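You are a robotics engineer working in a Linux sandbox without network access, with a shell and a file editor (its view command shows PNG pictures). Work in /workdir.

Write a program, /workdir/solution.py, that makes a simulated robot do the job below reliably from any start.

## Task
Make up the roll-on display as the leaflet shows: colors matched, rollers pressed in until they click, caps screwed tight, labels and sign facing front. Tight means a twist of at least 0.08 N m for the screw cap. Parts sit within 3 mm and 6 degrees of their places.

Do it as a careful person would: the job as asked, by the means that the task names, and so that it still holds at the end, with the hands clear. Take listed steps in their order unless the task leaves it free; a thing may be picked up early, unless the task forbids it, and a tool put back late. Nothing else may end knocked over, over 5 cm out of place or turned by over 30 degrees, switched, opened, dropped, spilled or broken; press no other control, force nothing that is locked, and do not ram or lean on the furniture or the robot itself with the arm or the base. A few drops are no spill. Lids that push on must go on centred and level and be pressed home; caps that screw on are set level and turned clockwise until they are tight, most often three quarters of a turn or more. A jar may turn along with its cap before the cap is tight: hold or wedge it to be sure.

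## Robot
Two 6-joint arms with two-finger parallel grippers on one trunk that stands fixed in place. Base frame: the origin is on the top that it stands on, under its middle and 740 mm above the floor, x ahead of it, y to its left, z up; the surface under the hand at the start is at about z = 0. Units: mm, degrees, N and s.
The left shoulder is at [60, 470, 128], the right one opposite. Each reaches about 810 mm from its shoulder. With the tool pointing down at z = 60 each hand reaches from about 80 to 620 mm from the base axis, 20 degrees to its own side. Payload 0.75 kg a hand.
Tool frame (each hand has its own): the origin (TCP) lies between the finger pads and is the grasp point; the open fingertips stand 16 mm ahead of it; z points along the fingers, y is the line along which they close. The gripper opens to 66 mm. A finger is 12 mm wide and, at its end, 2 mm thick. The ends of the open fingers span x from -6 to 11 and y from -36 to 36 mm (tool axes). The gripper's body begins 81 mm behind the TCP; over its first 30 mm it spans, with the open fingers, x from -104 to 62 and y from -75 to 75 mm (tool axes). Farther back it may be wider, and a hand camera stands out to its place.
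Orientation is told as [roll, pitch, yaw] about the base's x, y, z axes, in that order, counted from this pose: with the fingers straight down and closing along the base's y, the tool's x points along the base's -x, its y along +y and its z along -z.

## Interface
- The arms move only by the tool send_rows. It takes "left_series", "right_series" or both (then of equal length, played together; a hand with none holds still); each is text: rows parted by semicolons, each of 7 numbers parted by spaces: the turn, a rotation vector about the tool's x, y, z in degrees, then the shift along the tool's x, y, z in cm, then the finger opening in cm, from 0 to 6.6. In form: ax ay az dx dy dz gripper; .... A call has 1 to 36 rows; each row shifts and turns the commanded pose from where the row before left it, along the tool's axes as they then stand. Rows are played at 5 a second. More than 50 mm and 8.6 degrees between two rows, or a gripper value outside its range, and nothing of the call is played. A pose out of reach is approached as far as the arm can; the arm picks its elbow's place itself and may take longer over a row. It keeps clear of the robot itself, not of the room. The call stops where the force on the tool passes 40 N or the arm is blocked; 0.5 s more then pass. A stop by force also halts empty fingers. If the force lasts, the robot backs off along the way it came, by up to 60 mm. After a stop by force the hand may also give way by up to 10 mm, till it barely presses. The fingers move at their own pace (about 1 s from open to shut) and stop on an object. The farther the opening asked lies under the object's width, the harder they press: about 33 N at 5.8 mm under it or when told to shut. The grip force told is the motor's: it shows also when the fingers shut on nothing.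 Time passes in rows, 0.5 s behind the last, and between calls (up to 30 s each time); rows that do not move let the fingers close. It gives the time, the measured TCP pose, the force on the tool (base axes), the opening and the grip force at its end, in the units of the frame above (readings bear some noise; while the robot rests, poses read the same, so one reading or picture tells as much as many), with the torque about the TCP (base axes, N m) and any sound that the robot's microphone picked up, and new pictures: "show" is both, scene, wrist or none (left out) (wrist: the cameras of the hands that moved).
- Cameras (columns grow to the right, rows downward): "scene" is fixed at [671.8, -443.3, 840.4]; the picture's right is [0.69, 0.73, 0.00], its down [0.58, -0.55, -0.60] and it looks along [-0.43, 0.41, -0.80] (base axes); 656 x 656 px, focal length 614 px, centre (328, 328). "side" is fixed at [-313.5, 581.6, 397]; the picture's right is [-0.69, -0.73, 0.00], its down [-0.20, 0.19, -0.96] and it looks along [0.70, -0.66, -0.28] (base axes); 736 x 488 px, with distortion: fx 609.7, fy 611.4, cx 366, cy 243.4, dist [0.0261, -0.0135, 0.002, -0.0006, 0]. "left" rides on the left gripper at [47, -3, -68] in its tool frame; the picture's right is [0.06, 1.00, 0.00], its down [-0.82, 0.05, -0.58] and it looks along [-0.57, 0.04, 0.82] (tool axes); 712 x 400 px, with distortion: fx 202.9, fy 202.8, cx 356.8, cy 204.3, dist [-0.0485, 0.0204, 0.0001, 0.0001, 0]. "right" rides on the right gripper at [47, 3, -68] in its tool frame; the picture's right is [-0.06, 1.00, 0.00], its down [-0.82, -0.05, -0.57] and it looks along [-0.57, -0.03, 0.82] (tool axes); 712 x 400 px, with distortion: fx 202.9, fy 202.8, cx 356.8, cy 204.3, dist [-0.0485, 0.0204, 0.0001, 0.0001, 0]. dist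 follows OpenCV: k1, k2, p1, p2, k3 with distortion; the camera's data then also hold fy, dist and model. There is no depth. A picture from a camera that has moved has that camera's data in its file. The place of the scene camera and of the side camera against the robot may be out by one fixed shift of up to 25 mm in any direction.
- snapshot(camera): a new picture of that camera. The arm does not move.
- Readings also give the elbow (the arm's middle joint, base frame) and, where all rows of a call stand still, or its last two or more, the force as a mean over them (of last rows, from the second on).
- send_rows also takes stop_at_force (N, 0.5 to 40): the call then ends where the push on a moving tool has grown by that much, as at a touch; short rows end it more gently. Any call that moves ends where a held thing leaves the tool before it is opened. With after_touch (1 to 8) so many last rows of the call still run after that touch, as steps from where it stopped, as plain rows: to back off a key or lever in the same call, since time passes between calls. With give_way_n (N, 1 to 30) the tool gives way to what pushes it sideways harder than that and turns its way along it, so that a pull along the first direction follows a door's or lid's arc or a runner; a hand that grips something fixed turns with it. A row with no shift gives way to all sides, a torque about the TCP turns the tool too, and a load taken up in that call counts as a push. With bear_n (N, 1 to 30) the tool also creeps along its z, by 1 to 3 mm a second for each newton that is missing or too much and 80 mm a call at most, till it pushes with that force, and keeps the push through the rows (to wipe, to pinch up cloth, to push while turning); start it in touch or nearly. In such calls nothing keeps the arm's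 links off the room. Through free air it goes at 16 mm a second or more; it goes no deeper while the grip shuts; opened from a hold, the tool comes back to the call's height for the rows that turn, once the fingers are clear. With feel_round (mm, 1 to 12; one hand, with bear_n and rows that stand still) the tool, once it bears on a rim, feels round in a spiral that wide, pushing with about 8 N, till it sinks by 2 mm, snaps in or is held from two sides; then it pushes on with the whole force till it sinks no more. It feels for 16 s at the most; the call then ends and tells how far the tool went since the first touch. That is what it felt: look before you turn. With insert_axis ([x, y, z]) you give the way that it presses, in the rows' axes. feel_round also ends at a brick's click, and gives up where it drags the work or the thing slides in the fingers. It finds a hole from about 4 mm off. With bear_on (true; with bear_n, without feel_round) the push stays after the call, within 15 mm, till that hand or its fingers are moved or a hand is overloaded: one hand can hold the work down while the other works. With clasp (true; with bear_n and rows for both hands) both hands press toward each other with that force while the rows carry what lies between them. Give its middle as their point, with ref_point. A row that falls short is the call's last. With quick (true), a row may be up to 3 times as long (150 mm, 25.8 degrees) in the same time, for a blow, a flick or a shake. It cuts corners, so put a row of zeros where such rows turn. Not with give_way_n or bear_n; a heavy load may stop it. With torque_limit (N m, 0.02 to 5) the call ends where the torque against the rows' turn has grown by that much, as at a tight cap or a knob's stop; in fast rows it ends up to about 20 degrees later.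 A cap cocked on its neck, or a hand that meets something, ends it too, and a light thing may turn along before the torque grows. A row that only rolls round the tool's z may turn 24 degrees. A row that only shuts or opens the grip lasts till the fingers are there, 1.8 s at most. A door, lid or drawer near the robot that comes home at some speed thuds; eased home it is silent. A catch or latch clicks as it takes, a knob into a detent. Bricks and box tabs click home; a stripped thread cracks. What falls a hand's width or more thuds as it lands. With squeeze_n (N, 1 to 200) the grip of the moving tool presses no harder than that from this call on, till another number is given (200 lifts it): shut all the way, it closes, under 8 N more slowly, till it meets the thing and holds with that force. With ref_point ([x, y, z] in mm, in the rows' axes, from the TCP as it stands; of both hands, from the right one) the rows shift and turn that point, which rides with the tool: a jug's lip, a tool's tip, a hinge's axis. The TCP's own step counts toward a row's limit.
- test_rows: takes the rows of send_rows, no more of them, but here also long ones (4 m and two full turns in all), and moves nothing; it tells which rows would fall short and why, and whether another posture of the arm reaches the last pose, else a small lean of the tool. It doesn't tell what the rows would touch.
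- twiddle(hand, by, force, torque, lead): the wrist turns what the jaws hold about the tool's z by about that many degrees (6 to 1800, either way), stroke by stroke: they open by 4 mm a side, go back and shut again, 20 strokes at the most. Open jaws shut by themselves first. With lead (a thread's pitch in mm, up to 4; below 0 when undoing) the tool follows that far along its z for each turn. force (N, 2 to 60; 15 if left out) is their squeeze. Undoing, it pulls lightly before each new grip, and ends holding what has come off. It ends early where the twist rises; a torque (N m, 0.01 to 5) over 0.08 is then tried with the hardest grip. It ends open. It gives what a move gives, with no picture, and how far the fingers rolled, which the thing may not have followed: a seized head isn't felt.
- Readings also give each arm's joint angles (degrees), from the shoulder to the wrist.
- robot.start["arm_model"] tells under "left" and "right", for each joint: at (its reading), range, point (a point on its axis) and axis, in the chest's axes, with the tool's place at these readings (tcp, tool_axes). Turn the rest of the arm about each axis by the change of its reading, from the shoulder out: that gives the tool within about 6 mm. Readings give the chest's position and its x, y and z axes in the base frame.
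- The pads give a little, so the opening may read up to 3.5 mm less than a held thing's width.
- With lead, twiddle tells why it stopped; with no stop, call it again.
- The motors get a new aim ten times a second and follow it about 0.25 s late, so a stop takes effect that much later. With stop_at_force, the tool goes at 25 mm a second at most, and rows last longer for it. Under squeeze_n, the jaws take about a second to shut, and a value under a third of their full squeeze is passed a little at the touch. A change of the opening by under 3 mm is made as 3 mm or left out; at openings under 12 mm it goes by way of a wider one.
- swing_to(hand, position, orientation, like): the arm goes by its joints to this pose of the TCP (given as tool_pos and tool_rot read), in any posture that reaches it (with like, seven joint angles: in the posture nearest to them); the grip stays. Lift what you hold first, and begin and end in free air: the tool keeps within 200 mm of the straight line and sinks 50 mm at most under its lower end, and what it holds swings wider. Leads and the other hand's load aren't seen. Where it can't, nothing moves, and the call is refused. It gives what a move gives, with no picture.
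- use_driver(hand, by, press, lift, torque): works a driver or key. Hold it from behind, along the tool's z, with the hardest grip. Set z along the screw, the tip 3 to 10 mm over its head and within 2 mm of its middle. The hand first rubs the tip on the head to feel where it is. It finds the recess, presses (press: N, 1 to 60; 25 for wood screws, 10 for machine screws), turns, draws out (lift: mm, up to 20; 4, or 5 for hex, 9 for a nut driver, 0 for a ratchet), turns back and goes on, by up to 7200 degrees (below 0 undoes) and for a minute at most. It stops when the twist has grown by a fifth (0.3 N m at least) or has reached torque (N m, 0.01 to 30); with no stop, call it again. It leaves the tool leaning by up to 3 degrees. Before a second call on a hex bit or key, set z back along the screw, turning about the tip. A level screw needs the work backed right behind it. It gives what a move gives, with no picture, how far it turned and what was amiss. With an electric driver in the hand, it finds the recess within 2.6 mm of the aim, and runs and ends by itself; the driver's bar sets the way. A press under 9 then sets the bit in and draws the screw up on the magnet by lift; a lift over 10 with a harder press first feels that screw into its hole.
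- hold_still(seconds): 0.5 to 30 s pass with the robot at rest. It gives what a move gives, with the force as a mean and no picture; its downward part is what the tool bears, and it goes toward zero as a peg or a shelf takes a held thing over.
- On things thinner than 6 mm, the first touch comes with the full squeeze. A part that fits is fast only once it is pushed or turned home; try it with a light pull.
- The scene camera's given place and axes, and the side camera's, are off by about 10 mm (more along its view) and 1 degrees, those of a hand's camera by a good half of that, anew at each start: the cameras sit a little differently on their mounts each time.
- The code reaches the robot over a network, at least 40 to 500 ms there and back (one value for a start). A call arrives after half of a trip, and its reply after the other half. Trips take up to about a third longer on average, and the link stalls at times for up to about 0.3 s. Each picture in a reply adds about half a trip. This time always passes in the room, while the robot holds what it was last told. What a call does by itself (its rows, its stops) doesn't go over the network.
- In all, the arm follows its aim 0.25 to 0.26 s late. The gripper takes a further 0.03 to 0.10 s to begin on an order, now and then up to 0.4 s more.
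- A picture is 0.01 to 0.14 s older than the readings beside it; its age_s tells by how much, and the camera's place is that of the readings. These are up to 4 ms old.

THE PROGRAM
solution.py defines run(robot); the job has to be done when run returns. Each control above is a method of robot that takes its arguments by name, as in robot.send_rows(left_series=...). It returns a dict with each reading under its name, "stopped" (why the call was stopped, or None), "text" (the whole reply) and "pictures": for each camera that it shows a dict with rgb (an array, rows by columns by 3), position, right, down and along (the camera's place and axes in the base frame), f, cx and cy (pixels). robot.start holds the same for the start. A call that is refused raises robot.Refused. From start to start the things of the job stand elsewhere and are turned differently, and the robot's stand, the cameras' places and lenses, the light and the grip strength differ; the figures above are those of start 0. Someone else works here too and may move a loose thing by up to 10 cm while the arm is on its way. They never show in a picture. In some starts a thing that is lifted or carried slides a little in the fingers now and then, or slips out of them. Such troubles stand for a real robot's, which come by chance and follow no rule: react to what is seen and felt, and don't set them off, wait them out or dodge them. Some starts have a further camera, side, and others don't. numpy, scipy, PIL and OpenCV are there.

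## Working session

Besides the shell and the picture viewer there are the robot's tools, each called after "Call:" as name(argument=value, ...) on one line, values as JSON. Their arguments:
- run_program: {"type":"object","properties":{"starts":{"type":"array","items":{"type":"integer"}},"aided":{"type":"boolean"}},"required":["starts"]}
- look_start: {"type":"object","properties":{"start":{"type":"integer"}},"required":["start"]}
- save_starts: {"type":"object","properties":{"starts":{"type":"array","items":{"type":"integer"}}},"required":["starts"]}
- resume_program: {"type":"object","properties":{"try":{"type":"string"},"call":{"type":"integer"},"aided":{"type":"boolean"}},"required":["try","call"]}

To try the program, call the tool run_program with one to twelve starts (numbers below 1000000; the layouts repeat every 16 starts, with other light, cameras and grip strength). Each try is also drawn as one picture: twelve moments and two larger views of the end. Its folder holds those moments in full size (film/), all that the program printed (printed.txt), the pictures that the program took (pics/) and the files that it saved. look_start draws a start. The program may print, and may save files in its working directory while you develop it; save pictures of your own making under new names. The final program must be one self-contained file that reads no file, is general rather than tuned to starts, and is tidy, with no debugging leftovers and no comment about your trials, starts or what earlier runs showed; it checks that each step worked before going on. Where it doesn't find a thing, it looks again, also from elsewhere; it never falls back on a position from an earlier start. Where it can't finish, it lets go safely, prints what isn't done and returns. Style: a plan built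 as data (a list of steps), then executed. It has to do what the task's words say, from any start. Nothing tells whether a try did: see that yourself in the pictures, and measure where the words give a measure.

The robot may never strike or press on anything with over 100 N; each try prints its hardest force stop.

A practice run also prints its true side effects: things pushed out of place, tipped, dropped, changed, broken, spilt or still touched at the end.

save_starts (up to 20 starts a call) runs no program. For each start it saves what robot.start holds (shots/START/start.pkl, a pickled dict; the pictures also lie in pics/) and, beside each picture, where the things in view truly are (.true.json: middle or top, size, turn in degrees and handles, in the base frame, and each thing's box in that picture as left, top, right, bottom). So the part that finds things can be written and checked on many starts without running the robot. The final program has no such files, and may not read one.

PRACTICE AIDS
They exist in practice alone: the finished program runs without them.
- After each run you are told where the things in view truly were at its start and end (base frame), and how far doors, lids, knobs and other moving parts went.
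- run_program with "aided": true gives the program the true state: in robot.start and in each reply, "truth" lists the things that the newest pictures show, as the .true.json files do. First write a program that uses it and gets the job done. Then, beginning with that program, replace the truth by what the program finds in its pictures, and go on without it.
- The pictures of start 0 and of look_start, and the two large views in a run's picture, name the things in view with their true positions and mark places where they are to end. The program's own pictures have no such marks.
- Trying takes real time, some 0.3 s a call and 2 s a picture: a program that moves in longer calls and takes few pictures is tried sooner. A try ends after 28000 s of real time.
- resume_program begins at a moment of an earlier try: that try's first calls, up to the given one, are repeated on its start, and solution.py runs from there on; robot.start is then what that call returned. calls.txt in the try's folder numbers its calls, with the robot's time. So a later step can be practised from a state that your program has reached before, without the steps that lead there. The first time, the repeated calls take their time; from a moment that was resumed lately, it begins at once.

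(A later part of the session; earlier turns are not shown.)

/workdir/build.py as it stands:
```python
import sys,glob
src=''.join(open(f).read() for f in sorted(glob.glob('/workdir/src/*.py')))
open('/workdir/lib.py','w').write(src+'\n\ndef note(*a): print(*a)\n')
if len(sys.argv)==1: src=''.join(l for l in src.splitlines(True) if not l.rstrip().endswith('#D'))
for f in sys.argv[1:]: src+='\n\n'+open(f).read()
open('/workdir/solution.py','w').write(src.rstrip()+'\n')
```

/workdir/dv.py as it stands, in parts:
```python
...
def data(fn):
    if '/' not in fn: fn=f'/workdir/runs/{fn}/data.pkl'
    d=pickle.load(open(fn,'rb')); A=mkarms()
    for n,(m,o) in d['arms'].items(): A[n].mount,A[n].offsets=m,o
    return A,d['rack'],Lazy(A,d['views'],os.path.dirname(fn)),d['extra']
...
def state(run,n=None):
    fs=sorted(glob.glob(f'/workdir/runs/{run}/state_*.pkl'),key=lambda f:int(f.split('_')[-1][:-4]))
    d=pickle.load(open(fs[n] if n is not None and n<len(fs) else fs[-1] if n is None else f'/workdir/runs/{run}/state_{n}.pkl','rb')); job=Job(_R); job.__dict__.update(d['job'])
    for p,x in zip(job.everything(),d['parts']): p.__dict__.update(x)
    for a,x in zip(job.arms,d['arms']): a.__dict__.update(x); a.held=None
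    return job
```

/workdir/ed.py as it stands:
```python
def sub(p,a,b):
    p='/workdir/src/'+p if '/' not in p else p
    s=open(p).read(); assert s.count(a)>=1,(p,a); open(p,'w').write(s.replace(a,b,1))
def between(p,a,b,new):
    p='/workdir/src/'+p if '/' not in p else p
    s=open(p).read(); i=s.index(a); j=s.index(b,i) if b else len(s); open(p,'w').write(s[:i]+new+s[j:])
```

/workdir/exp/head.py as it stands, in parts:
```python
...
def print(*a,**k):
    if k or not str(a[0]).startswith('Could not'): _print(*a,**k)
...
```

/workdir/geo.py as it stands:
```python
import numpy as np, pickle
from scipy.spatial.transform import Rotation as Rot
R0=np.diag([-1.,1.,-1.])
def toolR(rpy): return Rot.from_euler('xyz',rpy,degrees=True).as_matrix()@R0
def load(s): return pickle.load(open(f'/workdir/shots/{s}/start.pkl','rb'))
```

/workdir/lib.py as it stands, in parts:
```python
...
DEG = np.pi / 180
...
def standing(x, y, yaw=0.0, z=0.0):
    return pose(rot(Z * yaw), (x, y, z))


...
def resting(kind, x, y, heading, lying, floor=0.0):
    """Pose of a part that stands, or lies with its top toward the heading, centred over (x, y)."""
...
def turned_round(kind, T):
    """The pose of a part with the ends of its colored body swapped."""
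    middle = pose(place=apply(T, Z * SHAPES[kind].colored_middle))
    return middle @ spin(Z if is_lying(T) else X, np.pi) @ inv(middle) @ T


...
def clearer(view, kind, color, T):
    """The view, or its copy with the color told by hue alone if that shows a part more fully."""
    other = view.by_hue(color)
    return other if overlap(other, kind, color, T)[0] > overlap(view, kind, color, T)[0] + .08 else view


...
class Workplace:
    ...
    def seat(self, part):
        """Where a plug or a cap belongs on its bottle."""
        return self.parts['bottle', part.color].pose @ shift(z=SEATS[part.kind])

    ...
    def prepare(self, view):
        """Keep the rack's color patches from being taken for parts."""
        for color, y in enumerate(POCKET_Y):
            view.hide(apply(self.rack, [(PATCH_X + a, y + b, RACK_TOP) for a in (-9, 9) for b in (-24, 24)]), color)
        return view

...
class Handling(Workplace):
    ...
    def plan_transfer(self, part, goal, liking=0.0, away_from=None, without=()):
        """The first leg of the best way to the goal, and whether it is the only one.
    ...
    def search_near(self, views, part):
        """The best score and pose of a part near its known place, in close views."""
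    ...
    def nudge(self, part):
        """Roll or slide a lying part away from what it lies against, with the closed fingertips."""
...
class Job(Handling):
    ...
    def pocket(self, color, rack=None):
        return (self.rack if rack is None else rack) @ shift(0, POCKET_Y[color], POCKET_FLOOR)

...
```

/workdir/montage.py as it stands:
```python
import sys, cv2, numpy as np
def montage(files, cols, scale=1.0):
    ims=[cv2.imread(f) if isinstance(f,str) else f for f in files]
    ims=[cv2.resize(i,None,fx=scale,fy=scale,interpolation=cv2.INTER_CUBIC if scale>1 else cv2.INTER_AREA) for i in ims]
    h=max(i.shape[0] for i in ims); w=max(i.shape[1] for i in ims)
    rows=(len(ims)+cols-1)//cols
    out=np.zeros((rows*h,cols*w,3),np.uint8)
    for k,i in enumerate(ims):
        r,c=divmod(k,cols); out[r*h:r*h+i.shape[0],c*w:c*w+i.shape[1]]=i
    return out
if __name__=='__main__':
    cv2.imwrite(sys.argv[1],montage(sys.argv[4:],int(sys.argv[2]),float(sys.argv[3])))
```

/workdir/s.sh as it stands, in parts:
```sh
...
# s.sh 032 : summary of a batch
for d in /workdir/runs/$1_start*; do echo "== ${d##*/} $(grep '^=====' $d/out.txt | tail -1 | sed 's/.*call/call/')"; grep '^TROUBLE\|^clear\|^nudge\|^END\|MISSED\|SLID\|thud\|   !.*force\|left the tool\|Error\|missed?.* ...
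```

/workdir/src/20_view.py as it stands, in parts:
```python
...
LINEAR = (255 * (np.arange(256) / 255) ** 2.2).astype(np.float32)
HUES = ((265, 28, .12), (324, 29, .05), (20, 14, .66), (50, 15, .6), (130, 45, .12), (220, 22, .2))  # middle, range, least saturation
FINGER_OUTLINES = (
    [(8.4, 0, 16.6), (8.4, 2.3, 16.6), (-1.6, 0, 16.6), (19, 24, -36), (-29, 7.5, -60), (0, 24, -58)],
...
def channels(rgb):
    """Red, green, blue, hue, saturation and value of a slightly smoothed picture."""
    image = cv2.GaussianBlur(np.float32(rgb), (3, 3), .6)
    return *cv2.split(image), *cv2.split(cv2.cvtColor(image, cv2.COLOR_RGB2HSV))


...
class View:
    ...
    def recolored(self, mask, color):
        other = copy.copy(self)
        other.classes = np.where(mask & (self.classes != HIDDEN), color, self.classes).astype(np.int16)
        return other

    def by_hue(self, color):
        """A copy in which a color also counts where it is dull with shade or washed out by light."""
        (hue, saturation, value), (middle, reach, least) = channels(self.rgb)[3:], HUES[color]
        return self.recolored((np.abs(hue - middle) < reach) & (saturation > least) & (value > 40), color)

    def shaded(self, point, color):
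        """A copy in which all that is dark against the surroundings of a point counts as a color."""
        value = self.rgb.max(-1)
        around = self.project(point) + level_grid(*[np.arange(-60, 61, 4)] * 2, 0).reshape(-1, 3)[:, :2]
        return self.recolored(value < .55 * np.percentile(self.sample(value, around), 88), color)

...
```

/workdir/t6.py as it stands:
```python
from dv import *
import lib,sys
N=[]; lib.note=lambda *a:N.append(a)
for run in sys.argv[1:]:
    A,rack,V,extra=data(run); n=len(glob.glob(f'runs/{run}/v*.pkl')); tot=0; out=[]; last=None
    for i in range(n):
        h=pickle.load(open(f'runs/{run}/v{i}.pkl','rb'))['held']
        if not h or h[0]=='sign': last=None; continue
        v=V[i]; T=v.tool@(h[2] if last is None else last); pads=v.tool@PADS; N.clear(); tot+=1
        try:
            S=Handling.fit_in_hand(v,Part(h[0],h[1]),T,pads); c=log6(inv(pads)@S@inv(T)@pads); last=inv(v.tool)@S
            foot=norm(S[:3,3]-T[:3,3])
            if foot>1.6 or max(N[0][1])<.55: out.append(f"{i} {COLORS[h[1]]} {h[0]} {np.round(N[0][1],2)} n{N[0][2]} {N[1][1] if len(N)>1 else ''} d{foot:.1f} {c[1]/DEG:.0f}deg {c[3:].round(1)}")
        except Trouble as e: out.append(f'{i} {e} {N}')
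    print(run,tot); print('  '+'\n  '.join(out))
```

View /workdir/v/m1.png

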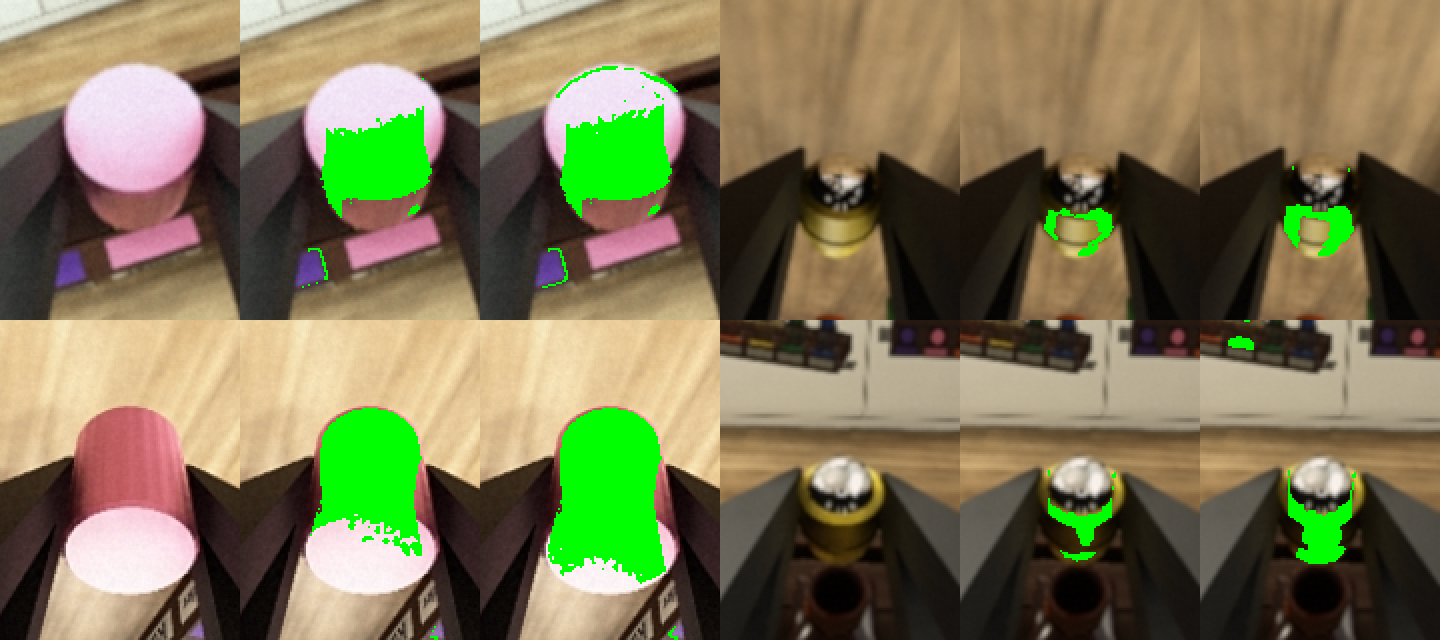

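```bash
cd /workdir && cat > p1.py <<'E'
from ed import *
between('20_view.py',"HUES = (","FINGER_OUTLINES = (","""HUES = (((237, 293, .1, 40),),  # for each color: from, to, least saturation, least value
        ((280, 355, .04, 40), (355, 372, .3, 110)),
        ((6, 34, .66, 40), (8, 24, .4, 150)),
        ((35, 65, .6, 40), (44, 70, .38, 120)),
        ((85, 175, .12, 40),),
        ((198, 242, .2, 40),))
""")
between('20_view.py',"        (hue, saturation, value), (middle","\n    def shaded","""        hue, saturation, value = channels(self.rgb)[3:]
        return self.recolored(np.any([((hue - low) % 360 < high - low) & (saturation > dullest) & (value > darkest)
                                      for low, high, dullest, darkest in HUES[color]], 0), color)
""")
sub('/workdir/t6.py',"v=V[i]; T=","v=job.prepare(V[i]); T=")
sub('/workdir/t6.py',"tot=0;","tot=0; job=state(run,0);")
sub('/workdir/t6.py',"foot>1.6","foot>2")
E
python3 p1.py && python3 build.py exp/head.py && (timeout 550 python3 t6.py 032_start0 032_start2 032_start3 > a.txt &  timeout 550 python3 t6.py 032_start8 032_start9 032_start11 > b.txt; wait); cat a.txt b.txt | sed 's/  */ /g'; cat c5.py | head -30; tail -12 c5.out | cut -c1-200
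```

```text
032_start0 63
 55 orange bottle [0.44] n5 0.74 d36.5 -3deg [-7.6 4.5 34.8]
 59 lemon bottle [0.96] n30 d2.1 -1deg [ 1.6 -0. 1.6]
032_start2 61
 
032_start3 71
 278 juniper plug [0.93 0.91] n38 0.95 d4.4 1deg [4.2 0.2 1.7]
032_start8 65
 
032_start9 52
 
032_start11 52
 
from dv import *
from dv import _R
import lib,time,sys
lib.note=lambda *a:None
E={}
for run in DATA:
    A,rack,V,_=data(run); V=list(V); s=int(run.split('start')[1]); tr=truth(s); t0=time.time(); out=[]
    job=Job(_R); job.arms=list(A.values()); job.rack=rack
    job.find_fixtures(V); job.calibrated=True
    job.find_parts(V,list(job.parts.values()))
    for (kind,c),p in job.parts.items():
        if p.pose is None: out.append(f'{kind}{c} NONE'); continue
        t=min((t for t in tr if kind in t['name'] and(kind!='bottle' or COLORS[c] in t['name'])),key=lambda t:norm(p.middle-t['centre'])); e=p.middle-t['centre']
        n=np.mean([len(measure_outline(v,kind,c,p.pose,1)[0])/max(1,len(SHAPES[kind].outline(apply(inv(p.pose),v.eye))[0])) for v in p.views[:3]])
        if norm(e)>12 or is_lying(p.pose)!=(t['tilt']>45): out.append(f'{kind}{c} ?? {p.middle.round()} {e.round()}')
        else: E.setdefault((kind,c),[]).append([norm(e[:2]),n,agreement(p.views,kind,c,p.pose)])
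    print(run,round(time.time()-t0,1),out)
for kind in SHAPES: print(kind,' | '.join(str(np.mean(E.get((kind,c),[[0]]),0)) for c in range(6)))
011_start9 20.9 ['plug1 NONE', 'plug5 ?? [ 189. -274.    9.] [   6. -115.    0.]', 'cap4 ?? [ 280. -352.   16.] [-29. -55.   2.]', 'cap5 ?? [ 356. -475.   17.] [-58. -77.   3.]']
012_start1 21.9 ['plug5 ?? [ 119. -195.    9.] [-309.   74.   -0.]', 'cap4 ?? [ 375. -271.   17.] [146.  12.   3.]', 'cap5 ?? [ 322. -308.   17.] [ 93. -25.   3.]']
012_start3 19.9 ['plug5 ?? [ 285. -264.    9.] [ -46. -126.    0.]', 'cap4 ?? [ 377. -344.   13.] [ 50. -41.  -4.]', 'cap5 ?? [ 318. -434.   18.] [-68.  74.   1.]']
012_start4 19.1 ['plug5 ?? [ 408. -159.   11.] [160. -37.   2.]', 'cap0 NONE', 'cap4 ?? [ 179. -277.   15.] [22. 65.  1.]', 'cap5 ?? [ 315. -453.   17.] [11. 49.  0.]']
012_start5 17.4 ['plug5 ?? [ 289. -268.   10.] [-37. -75.   1.]', 'cap4 ?? [ 302. -352.   16.] [70. 35. -1.]', 'cap5 ?? [ 343. -292.   13.] [138. -25.  -4.]']
012_start12 18.8 ['plug5 ?? [337. 149.  10.] [-41. -13.   1.]', 'cap4 ?? [ 354. -257.   14.] [86. 62. -3.]', 'cap5 ?? [ 206. -348.   13.] [-62. -29.  -4.]']
012_start13 16.9 ['plug5 ?? [336. 116.  10.] [63.  7.  1.]', 'cap4 ?? [ 267. -298.   17.] [72. 34.  3.]', 'cap5 ?? [ 306. -387.   19.] [79. 37.  2.]']
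012_start14 17.1 ['plug5 ?? [ 212. -388.    9.] [  47. -251.    0.]', 'cap4 ?? [ 301. -356.   16.] [-81.  35.   2.]', 'cap5 ?? [ 347. -468.   17.] [-35. -77.   3.]']
bottle [4.5  0.69 0.86] | [4.09 0.68 0.81] | [4.34 0.59 0.82] | [5.2  0.56 0.8 ] | [4.77 0.67 0.85] | [3.92 0.56 0.81]
plug [5.94 0.42 0.75] | [4.03 0.58 0.81] | [4.76 0.56 0.84] | [4.5  0.55 0.85] | [4.63 0.39 0.79] | [0.]
cap [5.79 0.52 0.83] | [5.51 0.66 0.86] | [4.99 0.67 0.87] | [5.6  0.64 0.88] | [0.] | [0.]
```

```bash
cd /workdir && timeout 570 python3 c5.py | sed "s/'\(plug5\|cap4\|cap5\) ??[^']*',\?//g"; cat > t5.py <<'E'
from dv import *
import lib,time
for run,key,idx in (('032_start11',('bottle',5),([138],[141],[138,141])),('032_start9',('plug',2),([33],[36],[36,37])),('032_start9',('plug',1),([168],))):
    A,rack,V,extra=data(run); job=state(run,0); p=job.parts[key]
    if key[0]=='bottle': p.pose=standing(200,0,0)
    if key==('plug',1): p.pose=standing(200,-60,0)
    for ii in idx:
        t=time.time(); s,T=job.search_near([clearer(job.prepare(V[i]),*key,p.pose) for i in ii],p); print(ii,round(s,2),T[:3,2],round(time.time()-t,1))
job=state('032_start9',0); p=job.parts['plug',2]; p.pose=resting('plug',469,-2,100*DEG,True)
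class Stop(Exception): pass
def ci(*a,**k): raise Stop
job.close_in=ci
try: job.nudge(p)
except (Stop,NoWay) as e: print(repr(e))
p=job.parts['cap',0]; p.pose=turned_round('cap',standing(220,100)); job.parts['bottle',0].pose=job.pocket(0); print(job.plan_transfer(p,job.seat(p))[0].target)
E
timeout 200 python3 t5.py | sed 's/np.float64//g; s/array//g; s/np\.//g; s/  */ /g'
```

```text
011_start9 21.9 [  ]
012_start1 21.7 [  ]
012_start3 21.9 [  ]
012_start4 20.8 [ 'cap0 NONE',  ]
012_start5 20.0 [  ]
012_start12 23.1 [  ]
012_start13 21.0 [  ]
012_start14 19.5 [  ]
bottle [4.51 0.69 0.86] | [4.19 0.69 0.84] | [4.66 0.54 0.84] | [5.16 0.55 0.82] | [4.79 0.65 0.85] | [4.06 0.51 0.83]
plug [5.94 0.42 0.75] | [4.32 0.54 0.78] | [4.76 0.56 0.84] | [4.5  0.55 0.85] | [4.63 0.39 0.79] | [0.]
cap [5.79 0.52 0.83] | [5.51 0.66 0.86] | [4.99 0.67 0.87] | [5.6  0.64 0.88] | [0.] | [0.]
locate juniper bottle 1 [((0.49), ([199. , -1.4, 38.6]), False_), ((0.48), ([198.9, -1.3, 38.6]), False_)]
[138] 0.49 [0. 0. 1.] 0.1
locate juniper bottle 1 [((0.7), ([199.7, -0.9, 37.8]), False_), ((0.41), ([200., 0., 38.]), False_)]
[141] 0.7 [-0. 0. 1.] 0.1
locate juniper bottle 2 [((0.57), ([198.6, -1.2, 39.5]), False_), ((0.44), ([196.9, -1.5, 38.2]), False_)]
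[138, 141] 0.57 [-0. 0. 1.] 0.1
locate orange plug 1 [((0.8), ([478.2, 14.1, 8.9]), True_), ((0.79), ([478.3, 13.4, 8.7]), True_)]
[33] 0.8 [-0.25 0.96 -0.07] 0.2
locate orange plug 1 [((0.65), ([472.6, -4.8, 8.6]), True_), ((0.64), ([472.9, -9.4, 8.6]), True_)]
[36] 0.65 [ 0. 1. -0.07] 0.2
locate orange plug 2 [((0.74), ([469.9, -2.8, 8.8]), True_), ((0.65), ([474.8, -7.3, 9.4]), True_)]
[36, 37] 0.74 [-0.2 0.98 -0.07] 0.4
locate rose plug 1 [((0.38), ([201.6, -62.6, 13.5]), False_)]
[168] 0.38 [-0. -0. 1.] 0.1
nudge orange plug right 17.5 [-0. -1. 0.] [ 0. 0.34 -0.94] [472.4 10.36 29.42]
Stop()
plan lavender cap left relay 11.57 grip 50 tilts [-45, 45] [208.5 -45.28 13.5 ]
[[ -0. 0.87 -0.5 208.5 ]
 [ -0. -0.5 -0.87 -45.28]
 [ -1. 0. 0. 13.5 ]
 [ 0. 0. 0. 1. ]]
```

Call:
run_program(starts=[1,4,5,6,7,10,12,13,14,15,9,11])

```text
start 1: the program ran to its end; ended at 2163 s after 1164 calls; force stops 0; side effects: none; picture: runs/033_start1/film.png
truly, at the start (base frame, mm): lavender oil bottle middle [146.0, 16.0, 38.0], turned -143.0 degrees; rose oil bottle middle [161.0, -52.0, 38.0], turned 178.0 degrees; orange oil bottle middle [513.0, 311.0, 38.0], turned -150.0 degrees; lemon oil bottle middle [289.0, 254.0, 38.0], turned -146.0 degrees; mint oil bottle middle [353.0, 264.0, 38.0], turned 153.0 degrees; juniper oil bottle middle [289.0, 396.0, 38.0], turned 120.0 degrees; wooden sign middle [521.0, -329.0, 76.0], turned -101.0 degrees; roller plug middle [423.0, 195.0, 9.0], turned -91.0 degrees; screw cap middle [180.0, -251.0, 17.0], turned -101.0 degrees; roller plug middle [428.0, -269.0, 9.0], turned -7.0 degrees; screw cap middle [173.0, -314.0, 17.0], turned -107.0 degrees; roller plug middle [448.0, -167.0, 9.0], turned 113.0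 degrees; screw cap middle [229.0, -283.0, 14.0], turned 91.0 degrees; roller plug middle [329.0, 205.0, 9.0], turned 165.0 degrees; screw cap middle [201.0, -418.0, 17.0], turned -102.0 degrees; roller plug middle [295.0, 150.0, 9.0], turned -179.0 degrees
truly, at the end (base frame, mm): lavender oil bottle middle [350.0, 115.0, 46.0], turned -92.0 degrees; rose oil bottle middle [350.0, 57.0, 46.0], turned -93.0 degrees; orange oil bottle middle [350.0, -1.0, 46.0], turned -93.0 degrees; lemon oil bottle middle [350.0, -59.0, 46.0], turned -93.0 degrees; mint oil bottle middle [350.0, -117.0, 46.0], turned -91.0 degrees; juniper oil bottle middle [350.0, -175.0, 46.0], turned -92.0 degrees; wooden sign middle [395.0, -30.0, 78.0], turned -90.0 degrees; roller plug middle [350.0, 115.0, 89.0], turned 125.0 degrees; screw cap middle [350.0, 115.0, 90.0], turned -178.0 degrees; roller plug middle [350.0, 57.0, 89.0], turned -177.0 degrees; screw cap middle [350.0, 57.0, 90.0], turned -49.0 degrees; screw cap middle [350.0, -1.0, 90.0], turned -17.0 degrees; screw cap middle [350.0, -59.0, 90.0], turned 91.0 degrees; roller plug middle [350.0, -117.0, 89.0], turned 155.0 degrees; screw cap middle [350.0, -117.0, 90.0], turned 43.0 degrees; roller plug middle [350.0, -175.0, 89.0], turned -145.0 degrees
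The display is made up.

start 4: the program ran to its end; ended at 2802 s after 1407 calls; force stops 0; side effects: none; picture: runs/033_start4/film.png
truly, at the start (base frame, mm): lavender oil bottle middle [314.0, 280.0, 38.0], turned 109.0 degrees; rose oil bottle middle [98.0, -91.0, 38.0], turned 149.0 degrees; orange oil bottle middle [388.0, -105.0, 38.0], turned 3.0 degrees; lemon oil bottle middle [161.0, 305.0, 38.0], turned -116.0 degrees; mint oil bottle middle [146.0, 226.0, 38.0], turned -155.0 degrees; juniper oil bottle middle [237.0, 321.0, 38.0], turned 92.0 degrees; wooden sign middle [359.0, -338.0, 76.0], turned -129.0 degrees; roller plug middle [248.0, -122.0, 9.0], turned 84.0 degrees; screw cap middle [381.0, -447.0, 17.0], turned -109.0 degrees; roller plug middle [246.0, -69.0, 9.0], turned -135.0 degrees; screw cap middle [213.0, -526.0, 17.0], turned -116.0 degrees; roller plug middle [191.0, 143.0, 9.0], turned -140.0 degrees; screw cap middle [157.0, -342.0, 14.0], turned 155.0 degrees; roller plug middle [30.0, 248.0, 9.0], turned 7.0 degrees; screw cap middle [304.0, -502.0, 17.0], turned -124.0 degrees; roller plug middle [90.0, 62.0, 9.0], turned 26.0 degrees
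truly, at the end (base frame, mm): lavender oil bottle middle [300.0, 65.0, 46.0], turned -92.0 degrees; rose oil bottle middle [300.0, 7.0, 46.0], turned -93.0 degrees; orange oil bottle middle [300.0, -50.0, 46.0], turned -90.0 degrees; lemon oil bottle middle [300.0, -108.0, 46.0], turned -90.0 degrees; mint oil bottle middle [300.0, -167.0, 46.0], turned -93.0 degrees; juniper oil bottle middle [300.0, -225.0, 46.0], turned -92.0 degrees; wooden sign middle [345.0, -80.0, 78.0], turned -90.0 degrees; roller plug middle [300.0, 65.0, 89.0], turned 124.0 degrees; screw cap middle [300.0, 65.0, 90.0], turned -35.0 degrees; roller plug middle [300.0, 7.0, 89.0], turned -16.0 degrees; screw cap middle [300.0, 7.0, 90.0], turned 16.0 degrees; roller plug middle [300.0, -50.0, 89.0], turned 158.0 degrees; screw cap middle [300.0, -50.0, 90.0], turned 2.0 degrees; roller plug middle [300.0, -108.0, 89.0], turned 149.0 degrees; screw cap middle [300.0, -108.0, 90.0], turned 57.0 degrees; roller plug middle [300.0, -167.0, 89.0], turned -148.0 degrees
The display is made up.

start 5: the program ran to its end; ended at 1988 s after 1147 calls; force stops 0; side effects: none; picture: runs/033_start5/film.png
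truly, at the start (base frame, mm): lavender oil bottle middle [204.0, 78.0, 38.0], turned -11.0 degrees; rose oil bottle middle [203.0, 228.0, 38.0], turned 74.0 degrees; orange oil bottle middle [428.0, 121.0, 38.0], turned -172.0 degrees; lemon oil bottle middle [492.0, 171.0, 38.0], turned -51.0 degrees; mint oil bottle middle [408.0, 229.0, 38.0], turned -115.0 degrees; juniper oil bottle middle [188.0, 171.0, 38.0], turned -7.0 degrees; wooden sign middle [442.0, -399.0, 76.0], turned -115.0 degrees; roller plug middle [296.0, 245.0, 9.0], turned 155.0 degrees; screw cap middle [232.0, -387.0, 17.0], turned -84.0 degrees; roller plug middle [495.0, -227.0, 9.0], turned -176.0 degrees; screw cap middle [196.0, -439.0, 14.0], turned -72.0 degrees; roller plug middle [326.0, -193.0, 9.0], turned -47.0 degrees; screw cap middle [205.0, -267.0, 17.0], turned -72.0 degrees; roller plug middle [334.0, 91.0, 9.0], turned 164.0 degrees; screw cap middle [373.0, -499.0, 17.0], turned -84.0 degrees; roller plug middle [159.0, -316.0, 9.0], turned 152.0 degrees
truly, at the end (base frame, mm): lavender oil bottle middle [400.0, 65.0, 46.0], turned -93.0 degrees; rose oil bottle middle [400.0, 7.0, 46.0], turned -93.0 degrees; orange oil bottle middle [400.0, -51.0, 46.0], turned -93.0 degrees; lemon oil bottle middle [400.0, -109.0, 46.0], turned -90.0 degrees; mint oil bottle middle [400.0, -167.0, 46.0], turned -91.0 degrees; juniper oil bottle middle [400.0, -225.0, 46.0], turned -92.0 degrees; wooden sign middle [445.0, -80.0, 78.0], turned -90.0 degrees; roller plug middle [400.0, 65.0, 89.0], turned 143.0 degrees; screw cap middle [400.0, 65.0, 90.0], turned -12.0 degrees; roller plug middle [400.0, 7.0, 89.0], turned -177.0 degrees; screw cap middle [400.0, 7.0, 90.0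], turned -33.0 degrees; roller plug middle [400.0, -51.0, 89.0], turned -156.0 degrees; screw cap middle [400.0, -51.0, 90.0], turned 15.0 degrees; roller plug middle [400.0, -109.0, 89.0], turned 152.0 degrees; screw cap middle [400.0, -109.0, 90.0], turned -84.0 degrees; screw cap middle [400.0, -167.0, 90.0], turned 81.0 degrees
The display is made up.

start 6: the program ran to its end; ended at 3233 s after 1991 calls; force stops 0; side effects: none; picture: runs/033_start6/film.png
truly, at the start (base frame, mm): lavender oil bottle middle [396.0, 352.0, 38.0], turned -33.0 degrees; rose oil bottle middle [229.0, 309.0, 38.0], turned 103.0 degrees; orange oil bottle middle [134.0, 109.0, 38.0], turned 178.0 degrees; lemon oil bottle middle [330.0, 222.0, 38.0], turned 132.0 degrees; mint oil bottle middle [209.0, 228.0, 38.0], turned 71.0 degrees; juniper oil bottle middle [470.0, 251.0, 38.0], turned -48.0 degrees; wooden sign middle [488.0, -346.0, 76.0], turned -67.0 degrees; roller plug middle [430.0, -53.0, 9.0], turned -117.0 degrees; screw cap middle [345.0, -359.0, 17.0], turned -57.0 degrees; roller plug middle [118.0, -64.0, 9.0], turned -82.0 degrees; screw cap middle [349.0, -493.0, 17.0], turned -64.0 degrees; roller plug middle [296.0, -132.0, 9.0], turned -138.0 degrees; screw cap middle [254.0, -235.0, 17.0], turned -62.0 degrees; roller plug middle [265.0, -37.0, 9.0], turned -26.0 degrees; screw cap middle [402.0, -317.0, 17.0], turned -123.0 degrees; roller plug middle [382.0, -265.0, 9.0], turned -75.0 degrees
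truly, at the end (base frame, mm): lavender oil bottle middle [350.0, 115.0, 46.0], turned -93.0 degrees; rose oil bottle middle [350.0, 57.0, 46.0], turned -91.0 degrees; orange oil bottle middle [350.0, -1.0, 46.0], turned -93.0 degrees; lemon oil bottle middle [350.0, -59.0, 46.0], turned -93.0 degrees; mint oil bottle middle [350.0, -117.0, 46.0], turned -91.0 degrees; juniper oil bottle middle [350.0, -175.0, 46.0], turned -92.0 degrees; wooden sign middle [532.0, -323.0, 63.0], turned -68.0 degrees; roller plug middle [350.0, 115.0, 89.0], turned 124.0 degrees; screw cap middle [350.0, 115.0, 90.0], turned 106.0 degrees; roller plug middle [350.0, 57.0, 89.0], turned 158.0 degrees; screw cap middle [350.0, 57.0, 90.0], turned 175.0 degrees; roller plug middle [350.0, -1.0, 89.0], turned 114.0 degrees; screw cap middle [350.0, -1.0, 90.0], turned 132.0 degrees; roller plug middle [350.0, -59.0, 89.0], turned -162.0 degrees; screw cap middle [350.0, -59.0, 90.0], turned -66.0 degrees; roller plug middle [350.0, -117.0, 89.0], turned -175.0 degrees
Not done: stand the sign in its slot

start 7: the program ran to its end; ended at 2284 s after 1359 calls; force stops 0; side effects: none; picture: runs/033_start7/film.png
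truly, at the start (base frame, mm): lavender oil bottle middle [330.0, -80.0, 38.0], turned 103.0 degrees; rose oil bottle middle [471.0, 169.0, 38.0], turned -56.0 degrees; orange oil bottle middle [549.0, 172.0, 38.0], turned 124.0 degrees; lemon oil bottle middle [528.0, 40.0, 38.0], turned 18.0 degrees; mint oil bottle middle [337.0, 19.0, 38.0], turned 53.0 degrees; juniper oil bottle middle [227.0, 341.0, 38.0], turned 102.0 degrees; wooden sign middle [487.0, -402.0, 76.0], turned -73.0 degrees; roller plug middle [192.0, -22.0, 9.0], turned 167.0 degrees; screw cap middle [345.0, -401.0, 17.0], turned -76.0 degrees; roller plug middle [323.0, -226.0, 9.0], turned 167.0 degrees; screw cap middle [197.0, -450.0, 17.0], turned -73.0 degrees; roller plug middle [496.0, -14.0, 9.0], turned -57.0 degrees; screw cap middle [308.0, -310.0, 14.0], turned 59.0 degrees; roller plug middle [325.0, 198.0, 9.0], turned -145.0 degrees; screw cap middle [268.0, -501.0, 14.0], turned -64.0 degrees; roller plug middle [333.0, -132.0, 9.0], turned -178.0 degrees
truly, at the end (base frame, mm): lavender oil bottle middle [400.0, 65.0, 46.0], turned -92.0 degrees; rose oil bottle middle [400.0, 7.0, 46.0], turned -91.0 degrees; orange oil bottle middle [400.0, -51.0, 46.0], turned -92.0 degrees; lemon oil bottle middle [400.0, -109.0, 46.0], turned -93.0 degrees; mint oil bottle middle [400.0, -166.0, 46.0], turned -91.0 degrees; juniper oil bottle middle [400.0, -225.0, 46.0], turned -92.0 degrees; wooden sign middle [446.0, -80.0, 78.0], turned -90.0 degrees; roller plug middle [400.0, 65.0, 89.0], turned 141.0 degrees; screw cap middle [400.0, 65.0, 90.0], turned 72.0 degrees; roller plug middle [400.0, 7.0, 89.0], turned -146.0 degrees; screw cap middle [400.0, 7.0, 90.0],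 turned 31.0 degrees; screw cap middle [400.0, -51.0, 90.0], turned -17.0 degrees; roller plug middle [400.0, -109.0, 89.0], turned 164.0 degrees; screw cap middle [400.0, -109.0, 90.0], turned 12.0 degrees; roller plug middle [400.0, -166.0, 89.0], turned -158.0 degrees; screw cap middle [400.0, -166.0, 90.0], turned 89.0 degrees
The display is made up.

start 10: the program ran to its end; ended at 2389 s after 1187 calls; force stops 0; side effects: none; picture: runs/033_start10/film.png
truly, at the start (base frame, mm): lavender oil bottle middle [416.0, 400.0, 38.0], turned -110.0 degrees; rose oil bottle middle [148.0, -22.0, 38.0], turned -158.0 degrees; orange oil bottle middle [100.0, 146.0, 38.0], turned 156.0 degrees; lemon oil bottle middle [151.0, 291.0, 38.0], turned 79.0 degrees; mint oil bottle middle [282.0, 250.0, 38.0], turned 93.0 degrees; juniper oil bottle middle [215.0, 420.0, 38.0], turned 75.0 degrees; wooden sign middle [464.0, -355.0, 76.0], turned -84.0 degrees; roller plug middle [459.0, 185.0, 9.0], turned -29.0 degrees; screw cap middle [366.0, -396.0, 17.0], turned -118.0 degrees; roller plug middle [277.0, 90.0, 9.0], turned 140.0 degrees; screw cap middle [250.0, -467.0, 17.0], turned -89.0 degrees; roller plug middle [114.0, -167.0, 9.0], turned -36.0 degrees; screw cap middle [207.0, -242.0, 14.0], turned -111.0 degrees; roller plug middle [286.0, 201.0, 9.0], turned 135.0 degrees; screw cap middle [285.0, -386.0, 17.0], turned -81.0 degrees; roller plug middle [141.0, 43.0, 9.0], turned -81.0 degrees
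truly, at the end (base frame, mm): lavender oil bottle middle [350.0, 115.0, 46.0], turned -92.0 degrees; rose oil bottle middle [350.0, 57.0, 46.0], turned -91.0 degrees; orange oil bottle middle [350.0, -1.0, 46.0], turned -93.0 degrees; lemon oil bottle middle [350.0, -58.0, 46.0], turned -90.0 degrees; mint oil bottle middle [350.0, -117.0, 46.0], turned -91.0 degrees; juniper oil bottle middle [350.0, -175.0, 46.0], turned -91.0 degrees; wooden sign middle [395.0, -30.0, 78.0], turned -90.0 degrees; roller plug middle [350.0, 115.0, 89.0], turned 126.0 degrees; screw cap middle [350.0, 115.0, 90.0], turned 44.0 degrees; roller plug middle [350.0, 57.0, 89.0], turned 156.0 degrees; screw cap middle [350.0, 57.0, 90.0], turned 29.0 degrees; roller plug middle [350.0, -1.0, 89.0], turned -142.0 degrees; screw cap middle [350.0, -1.0, 90.0], turned -2.0 degrees; roller plug middle [350.0, -58.0, 89.0], turned -179.0 degrees; screw cap middle [350.0, -58.0, 90.0], turned 129.0 degrees; roller plug middle [350.0, -117.0, 89.0], turned 149.0 degrees
The display is made up.

start 12: the program ran to its end; ended at 2388 s after 1173 calls; force stops 0; side effects: none; picture: runs/033_start12/film.png
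truly, at the start (base frame, mm): lavender oil bottle middle [204.0, 365.0, 38.0], turned -112.0 degrees; rose oil bottle middle [441.0, 210.0, 38.0], turned -92.0 degrees; orange oil bottle middle [511.0, 253.0, 38.0], turned -8.0 degrees; lemon oil bottle middle [368.0, 368.0, 38.0], turned 45.0 degrees; mint oil bottle middle [279.0, 479.0, 38.0], turned -180.0 degrees; juniper oil bottle middle [345.0, 458.0, 38.0], turned -2.0 degrees; wooden sign middle [453.0, -320.0, 76.0], turned -91.0 degrees; roller plug middle [328.0, 33.0, 9.0], turned 158.0 degrees; screw cap middle [325.0, -366.0, 17.0], turned -83.0 degrees; roller plug middle [378.0, 163.0, 9.0], turned -130.0 degrees; screw cap middle [185.0, -423.0, 17.0], turned -65.0 degrees; roller plug middle [304.0, -213.0, 9.0], turned -177.0 degrees; screw cap middle [186.0, -256.0, 14.0], turned -47.0 degrees; roller plug middle [323.0, 221.0, 9.0], turned -136.0 degrees; screw cap middle [268.0, -319.0, 17.0], turned -74.0 degrees; roller plug middle [565.0, 170.0, 9.0], turned 45.0 degrees
truly, at the end (base frame, mm): lavender oil bottle middle [400.0, 115.0, 46.0], turned -93.0 degrees; rose oil bottle middle [400.0, 57.0, 46.0], turned -93.0 degrees; orange oil bottle middle [400.0, -1.0, 46.0], turned -91.0 degrees; lemon oil bottle middle [400.0, -59.0, 46.0], turned -92.0 degrees; mint oil bottle middle [400.0, -117.0, 46.0], turned -92.0 degrees; juniper oil bottle middle [400.0, -175.0, 46.0], turned -93.0 degrees; wooden sign middle [445.0, -30.0, 78.0], turned -90.0 degrees; roller plug middle [400.0, 115.0, 89.0], turned 141.0 degrees; screw cap middle [400.0, 115.0, 90.0], turned 47.0 degrees; roller plug middle [400.0, 57.0, 89.0], turned 173.0 degrees; screw cap middle [400.0, 57.0, 90.0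], turned -65.0 degrees; roller plug middle [400.0, -1.0, 89.0], turned -143.0 degrees; screw cap middle [400.0, -1.0, 90.0], turned -15.0 degrees; roller plug middle [400.0, -59.0, 89.0], turned 157.0 degrees; screw cap middle [400.0, -59.0, 90.0], turned 165.0 degrees; roller plug middle [400.0, -117.0, 89.0], turned 166.0 degrees
The display is made up.

start 13: the program ran to its end; ended at 2108 s after 1261 calls; force stops 1, the hardest at 40 N; side effects: none; picture: runs/033_start13/film.png
truly, at the start (base frame, mm): lavender oil bottle middle [506.0, 293.0, 38.0], turned 30.0 degrees; rose oil bottle middle [190.0, 347.0, 38.0], turned 12.0 degrees; orange oil bottle middle [401.0, 211.0, 38.0], turned 51.0 degrees; lemon oil bottle middle [340.0, -37.0, 38.0], turned 35.0 degrees; mint oil bottle middle [482.0, 76.0, 38.0], turned 64.0 degrees; juniper oil bottle middle [158.0, 154.0, 38.0], turned -167.0 degrees; wooden sign middle [489.0, -419.0, 76.0], turned -76.0 degrees; roller plug middle [170.0, 24.0, 9.0], turned 21.0 degrees; screw cap middle [467.0, -318.0, 14.0], turned 45.0 degrees; roller plug middle [273.0, 109.0, 9.0], turned -163.0 degrees; screw cap middle [227.0, -424.0, 17.0], turned -77.0 degrees; roller plug middle [251.0, 171.0, 9.0], turned 66.0 degrees; screw cap middle [195.0, -332.0, 14.0], turned -92.0 degrees; roller plug middle [514.0, -67.0, 9.0], turned 19.0 degrees; screw cap middle [409.0, -424.0, 14.0], turned -55.0 degrees; roller plug middle [195.0, -236.0, 9.0], turned 165.0 degrees
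truly, at the end (base frame, mm): lavender oil bottle middle [400.0, 65.0, 46.0], turned -92.0 degrees; rose oil bottle middle [400.0, 7.0, 46.0], turned -92.0 degrees; orange oil bottle middle [400.0, -51.0, 46.0], turned -91.0 degrees; lemon oil bottle middle [400.0, -109.0, 46.0], turned -92.0 degrees; mint oil bottle middle [400.0, -167.0, 46.0], turned -92.0 degrees; juniper oil bottle middle [400.0, -225.0, 46.0], turned -93.0 degrees; wooden sign middle [445.0, -80.0, 78.0], turned -90.0 degrees; roller plug middle [400.0, 65.0, 89.0], turned 124.0 degrees; screw cap middle [400.0, 65.0, 90.0], turned 172.0 degrees; roller plug middle [400.0, 7.0, 89.0], turned 148.0 degrees; screw cap middle [400.0, 7.0, 90.0], turned -5.0 degrees; roller plug middle [400.0, -51.0, 89.0], turned 176.0 degrees; screw cap middle [400.0, -51.0, 90.0], turned -17.0 degrees; roller plug middle [400.0, -109.0, 89.0], turned -143.0 degrees; screw cap middle [400.0, -109.0, 90.0], turned -14.0 degrees; roller plug middle [400.0, -167.0, 89.0], turned -140.0 degrees
The display is made up.

start 14: the program ran to its end; ended at 2349 s after 1446 calls; force stops 0; side effects: none; picture: runs/033_start14/film.png
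truly, at the start (base frame, mm): lavender oil bottle middle [326.0, 238.0, 38.0], turned 74.0 degrees; rose oil bottle middle [311.0, 326.0, 38.0], turned -36.0 degrees; orange oil bottle middle [392.0, 230.0, 38.0], turned 75.0 degrees; lemon oil bottle middle [524.0, 177.0, 38.0], turned 34.0 degrees; mint oil bottle middle [524.0, 362.0, 38.0], turned 32.0 degrees; juniper oil bottle middle [501.0, 57.0, 38.0], turned -33.0 degrees; wooden sign middle [514.0, -385.0, 76.0], turned -101.0 degrees; roller plug middle [441.0, -273.0, 9.0], turned -74.0 degrees; screw cap middle [433.0, -407.0, 17.0], turned -88.0 degrees; roller plug middle [165.0, -137.0, 9.0], turned 148.0 degrees; screw cap middle [220.0, -450.0, 14.0], turned -145.0 degrees; roller plug middle [479.0, -32.0, 9.0], turned 89.0 degrees; screw cap middle [382.0, -391.0, 14.0], turned 153.0 degrees; roller plug middle [329.0, 4.0, 9.0], turned 19.0 degrees; screw cap middle [422.0, -520.0, 17.0], turned -118.0 degrees; roller plug middle [476.0, -90.0, 9.0], turned -43.0 degrees
truly, at the end (base frame, mm): lavender oil bottle middle [400.0, 65.0, 46.0], turned -91.0 degrees; rose oil bottle middle [400.0, 7.0, 46.0], turned -90.0 degrees; orange oil bottle middle [400.0, -51.0, 46.0], turned -93.0 degrees; lemon oil bottle middle [400.0, -109.0, 46.0], turned -91.0 degrees; mint oil bottle middle [400.0, -167.0, 46.0], turned -91.0 degrees; juniper oil bottle middle [400.0, -225.0, 46.0], turned -93.0 degrees; wooden sign middle [445.0, -79.0, 78.0], turned -90.0 degrees; screw cap middle [400.0, 65.0, 90.0], turned 166.0 degrees; roller plug middle [400.0, 7.0, 89.0], turned -75.0 degrees; screw cap middle [400.0, 7.0, 90.0], turned -15.0 degrees; roller plug middle [400.0, -51.0, 89.0], turned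 -168.0 degrees; screw cap middle [400.0, -51.0, 90.0], turned 128.0 degrees; roller plug middle [400.0, -109.0, 89.0], turned -128.0 degrees; screw cap middle [400.0, -109.0, 90.0], turned 16.0 degrees; screw cap middle [400.0, -167.0, 90.0], turned 61.0 degrees; roller plug middle [400.0, -225.0, 89.0], turned -148.0 degrees
The display is made up.

start 15: the program ran to its end; ended at 2282 s after 1354 calls; force stops 0; side effects: none; picture: runs/033_start15/film.png
truly, at the start (base frame, mm): lavender oil bottle middle [190.0, 84.0, 38.0], turned 55.0 degrees; rose oil bottle middle [336.0, 390.0, 38.0], turned 93.0 degrees; orange oil bottle middle [456.0, 123.0, 38.0], turned -35.0 degrees; lemon oil bottle middle [78.0, 210.0, 38.0], turned 18.0 degrees; mint oil bottle middle [243.0, 211.0, 38.0], turned 178.0 degrees; juniper oil bottle middle [466.0, 264.0, 38.0], turned -118.0 degrees; wooden sign middle [458.0, -245.0, 76.0], turned -86.0 degrees; roller plug middle [196.0, 22.0, 9.0], turned 124.0 degrees; screw cap middle [366.0, -273.0, 17.0], turned -63.0 degrees; roller plug middle [124.0, -147.0, 9.0], turned -97.0 degrees; screw cap middle [353.0, -437.0, 17.0], turned -128.0 degrees; roller plug middle [308.0, 208.0, 9.0], turned -4.0 degrees; screw cap middle [203.0, -295.0, 17.0], turned -105.0 degrees; roller plug middle [225.0, -158.0, 9.0], turned -158.0 degrees; screw cap middle [283.0, -405.0, 14.0], turned -7.0 degrees; roller plug middle [161.0, 264.0, 9.0], turned 137.0 degrees
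truly, at the end (base frame, mm): lavender oil bottle middle [350.0, 115.0, 46.0], turned -92.0 degrees; rose oil bottle middle [350.0, 57.0, 46.0], turned -93.0 degrees; orange oil bottle middle [350.0, -1.0, 46.0], turned -90.0 degrees; lemon oil bottle middle [350.0, -59.0, 46.0], turned -91.0 degrees; mint oil bottle middle [349.0, -117.0, 46.0], turned -90.0 degrees; juniper oil bottle middle [350.0, -175.0, 46.0], turned -90.0 degrees; wooden sign middle [395.0, -31.0, 78.0], turned -90.0 degrees; roller plug middle [350.0, 115.0, 89.0], turned 141.0 degrees; screw cap middle [350.0, 115.0, 90.0], turned 174.0 degrees; roller plug middle [350.0, 57.0, 89.0], turned -61.0 degrees; screw cap middle [350.0, 57.0, 90.0], turned 125.0 degrees; screw cap middle [350.0, -1.0, 90.0], turned 180.0 degrees; roller plug middle [350.0, -59.0, 89.0], turned -152.0 degrees; screw cap middle [350.0, -59.0, 90.0], turned 14.0 degrees; roller plug middle [349.0, -117.0, 89.0], turned 144.0 degrees; screw cap middle [349.0, -117.0, 90.0], turned 150.0 degrees
The display is made up.

start 9: the program ran to its end; ended at 2147 s after 1261 calls; force stops 0; side effects: none; picture: runs/033_start9/film.png
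truly, at the start (base frame, mm): lavender oil bottle middle [368.0, 170.0, 38.0], turned 71.0 degrees; rose oil bottle middle [531.0, 152.0, 38.0], turned -140.0 degrees; orange oil bottle middle [275.0, 135.0, 38.0], turned 63.0 degrees; lemon oil bottle middle [498.0, 296.0, 38.0], turned -148.0 degrees; mint oil bottle middle [460.0, 424.0, 38.0], turned -20.0 degrees; juniper oil bottle middle [301.0, 271.0, 38.0], turned 112.0 degrees; wooden sign middle [524.0, -414.0, 76.0], turned -65.0 degrees; roller plug middle [202.0, 185.0, 9.0], turned 148.0 degrees; screw cap middle [247.0, -269.0, 17.0], turned -85.0 degrees; roller plug middle [396.0, 62.0, 22.0], turned 177.0 degrees; screw cap middle [218.0, -466.0, 17.0], turned -103.0 degrees; roller plug middle [476.0, 21.0, 9.0], turned 47.0 degrees; screw cap middle [309.0, -297.0, 14.0], turned 23.0 degrees; roller plug middle [340.0, -150.0, 9.0], turned -87.0 degrees; screw cap middle [414.0, -398.0, 14.0], turned 101.0 degrees; roller plug middle [183.0, -159.0, 9.0], turned 32.0 degrees
truly, at the end (base frame, mm): lavender oil bottle middle [400.0, 65.0, 46.0], turned -92.0 degrees; rose oil bottle middle [400.0, 7.0, 46.0], turned -91.0 degrees; orange oil bottle middle [400.0, -51.0, 46.0], turned -90.0 degrees; lemon oil bottle middle [400.0, -109.0, 46.0], turned -90.0 degrees; mint oil bottle middle [400.0, -167.0, 46.0], turned -91.0 degrees; juniper oil bottle middle [400.0, -225.0, 46.0], turned -92.0 degrees; wooden sign middle [445.0, -79.0, 78.0], turned -90.0 degrees; roller plug middle [400.0, 65.0, 89.0], turned 130.0 degrees; screw cap middle [400.0, 65.0, 90.0], turned -117.0 degrees; roller plug middle [400.0, 7.0, 89.0], turned 70.0 degrees; screw cap middle [400.0, 7.0, 90.0],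 turned -75.0 degrees; screw cap middle [400.0, -51.0, 90.0], turned -16.0 degrees; roller plug middle [400.0, -109.0, 89.0], turned -161.0 degrees; screw cap middle [400.0, -109.0, 90.0], turned -16.0 degrees; roller plug middle [400.0, -167.0, 89.0], turned -151.0 degrees; screw cap middle [400.0, -167.0, 90.0], turned 91.0 degrees
The display is made up.

start 11: the program ran to its end; ended at 2399 s after 1279 calls; force stops 0; side effects: none; picture: runs/033_start11/film.png
truly, at the start (base frame, mm): lavender oil bottle middle [289.0, 206.0, 38.0], turned -11.0 degrees; rose oil bottle middle [120.0, 318.0, 38.0], turned 109.0 degrees; orange oil bottle middle [72.0, 64.0, 38.0], turned 137.0 degrees; lemon oil bottle middle [313.0, 298.0, 38.0], turned -41.0 degrees; mint oil bottle middle [413.0, 268.0, 38.0], turned 39.0 degrees; juniper oil bottle middle [221.0, 204.0, 38.0], turned 108.0 degrees; wooden sign middle [476.0, -413.0, 76.0], turned -97.0 degrees; roller plug middle [277.0, 156.0, 9.0], turned 103.0 degrees; screw cap middle [379.0, -416.0, 17.0], turned -82.0 degrees; roller plug middle [193.0, -78.0, 9.0], turned 133.0 degrees; screw cap middle [208.0, -406.0, 14.0], turned 167.0 degrees; roller plug middle [360.0, 134.0, 9.0], turned 105.0 degrees; screw cap middle [198.0, -217.0, 17.0], turned -80.0 degrees; roller plug middle [524.0, 261.0, 9.0], turned -99.0 degrees; screw cap middle [385.0, -484.0, 14.0], turned 86.0 degrees; roller plug middle [513.0, 62.0, 9.0], turned -57.0 degrees
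truly, at the end (base frame, mm): lavender oil bottle middle [400.0, 65.0, 46.0], turned -93.0 degrees; rose oil bottle middle [400.0, 7.0, 46.0], turned -92.0 degrees; orange oil bottle middle [400.0, -51.0, 46.0], turned -93.0 degrees; lemon oil bottle middle [400.0, -109.0, 46.0], turned -91.0 degrees; mint oil bottle middle [400.0, -167.0, 46.0], turned -91.0 degrees; juniper oil bottle middle [400.0, -225.0, 46.0], turned -91.0 degrees; wooden sign middle [442.0, -80.0, 78.0], turned -90.0 degrees; roller plug middle [400.0, 65.0, 89.0], turned 128.0 degrees; screw cap middle [400.0, 65.0, 90.0], turned -144.0 degrees; roller plug middle [400.0, 7.0, 89.0], turned -162.0 degrees; screw cap middle [400.0, 7.0, 90.0], turned -14.0 degrees; roller plug middle [400.0, -51.0, 89.0], turned 156.0 degrees; screw cap middle [400.0, -51.0, 90.0], turned 96.0 degrees; roller plug middle [400.0, -109.0, 89.0], turned 150.0 degrees; screw cap middle [400.0, -109.0, 90.0], turned -2.0 degrees; roller plug middle [400.0, -167.0, 89.0], turned -140.0 degrees
The display is made up.
```

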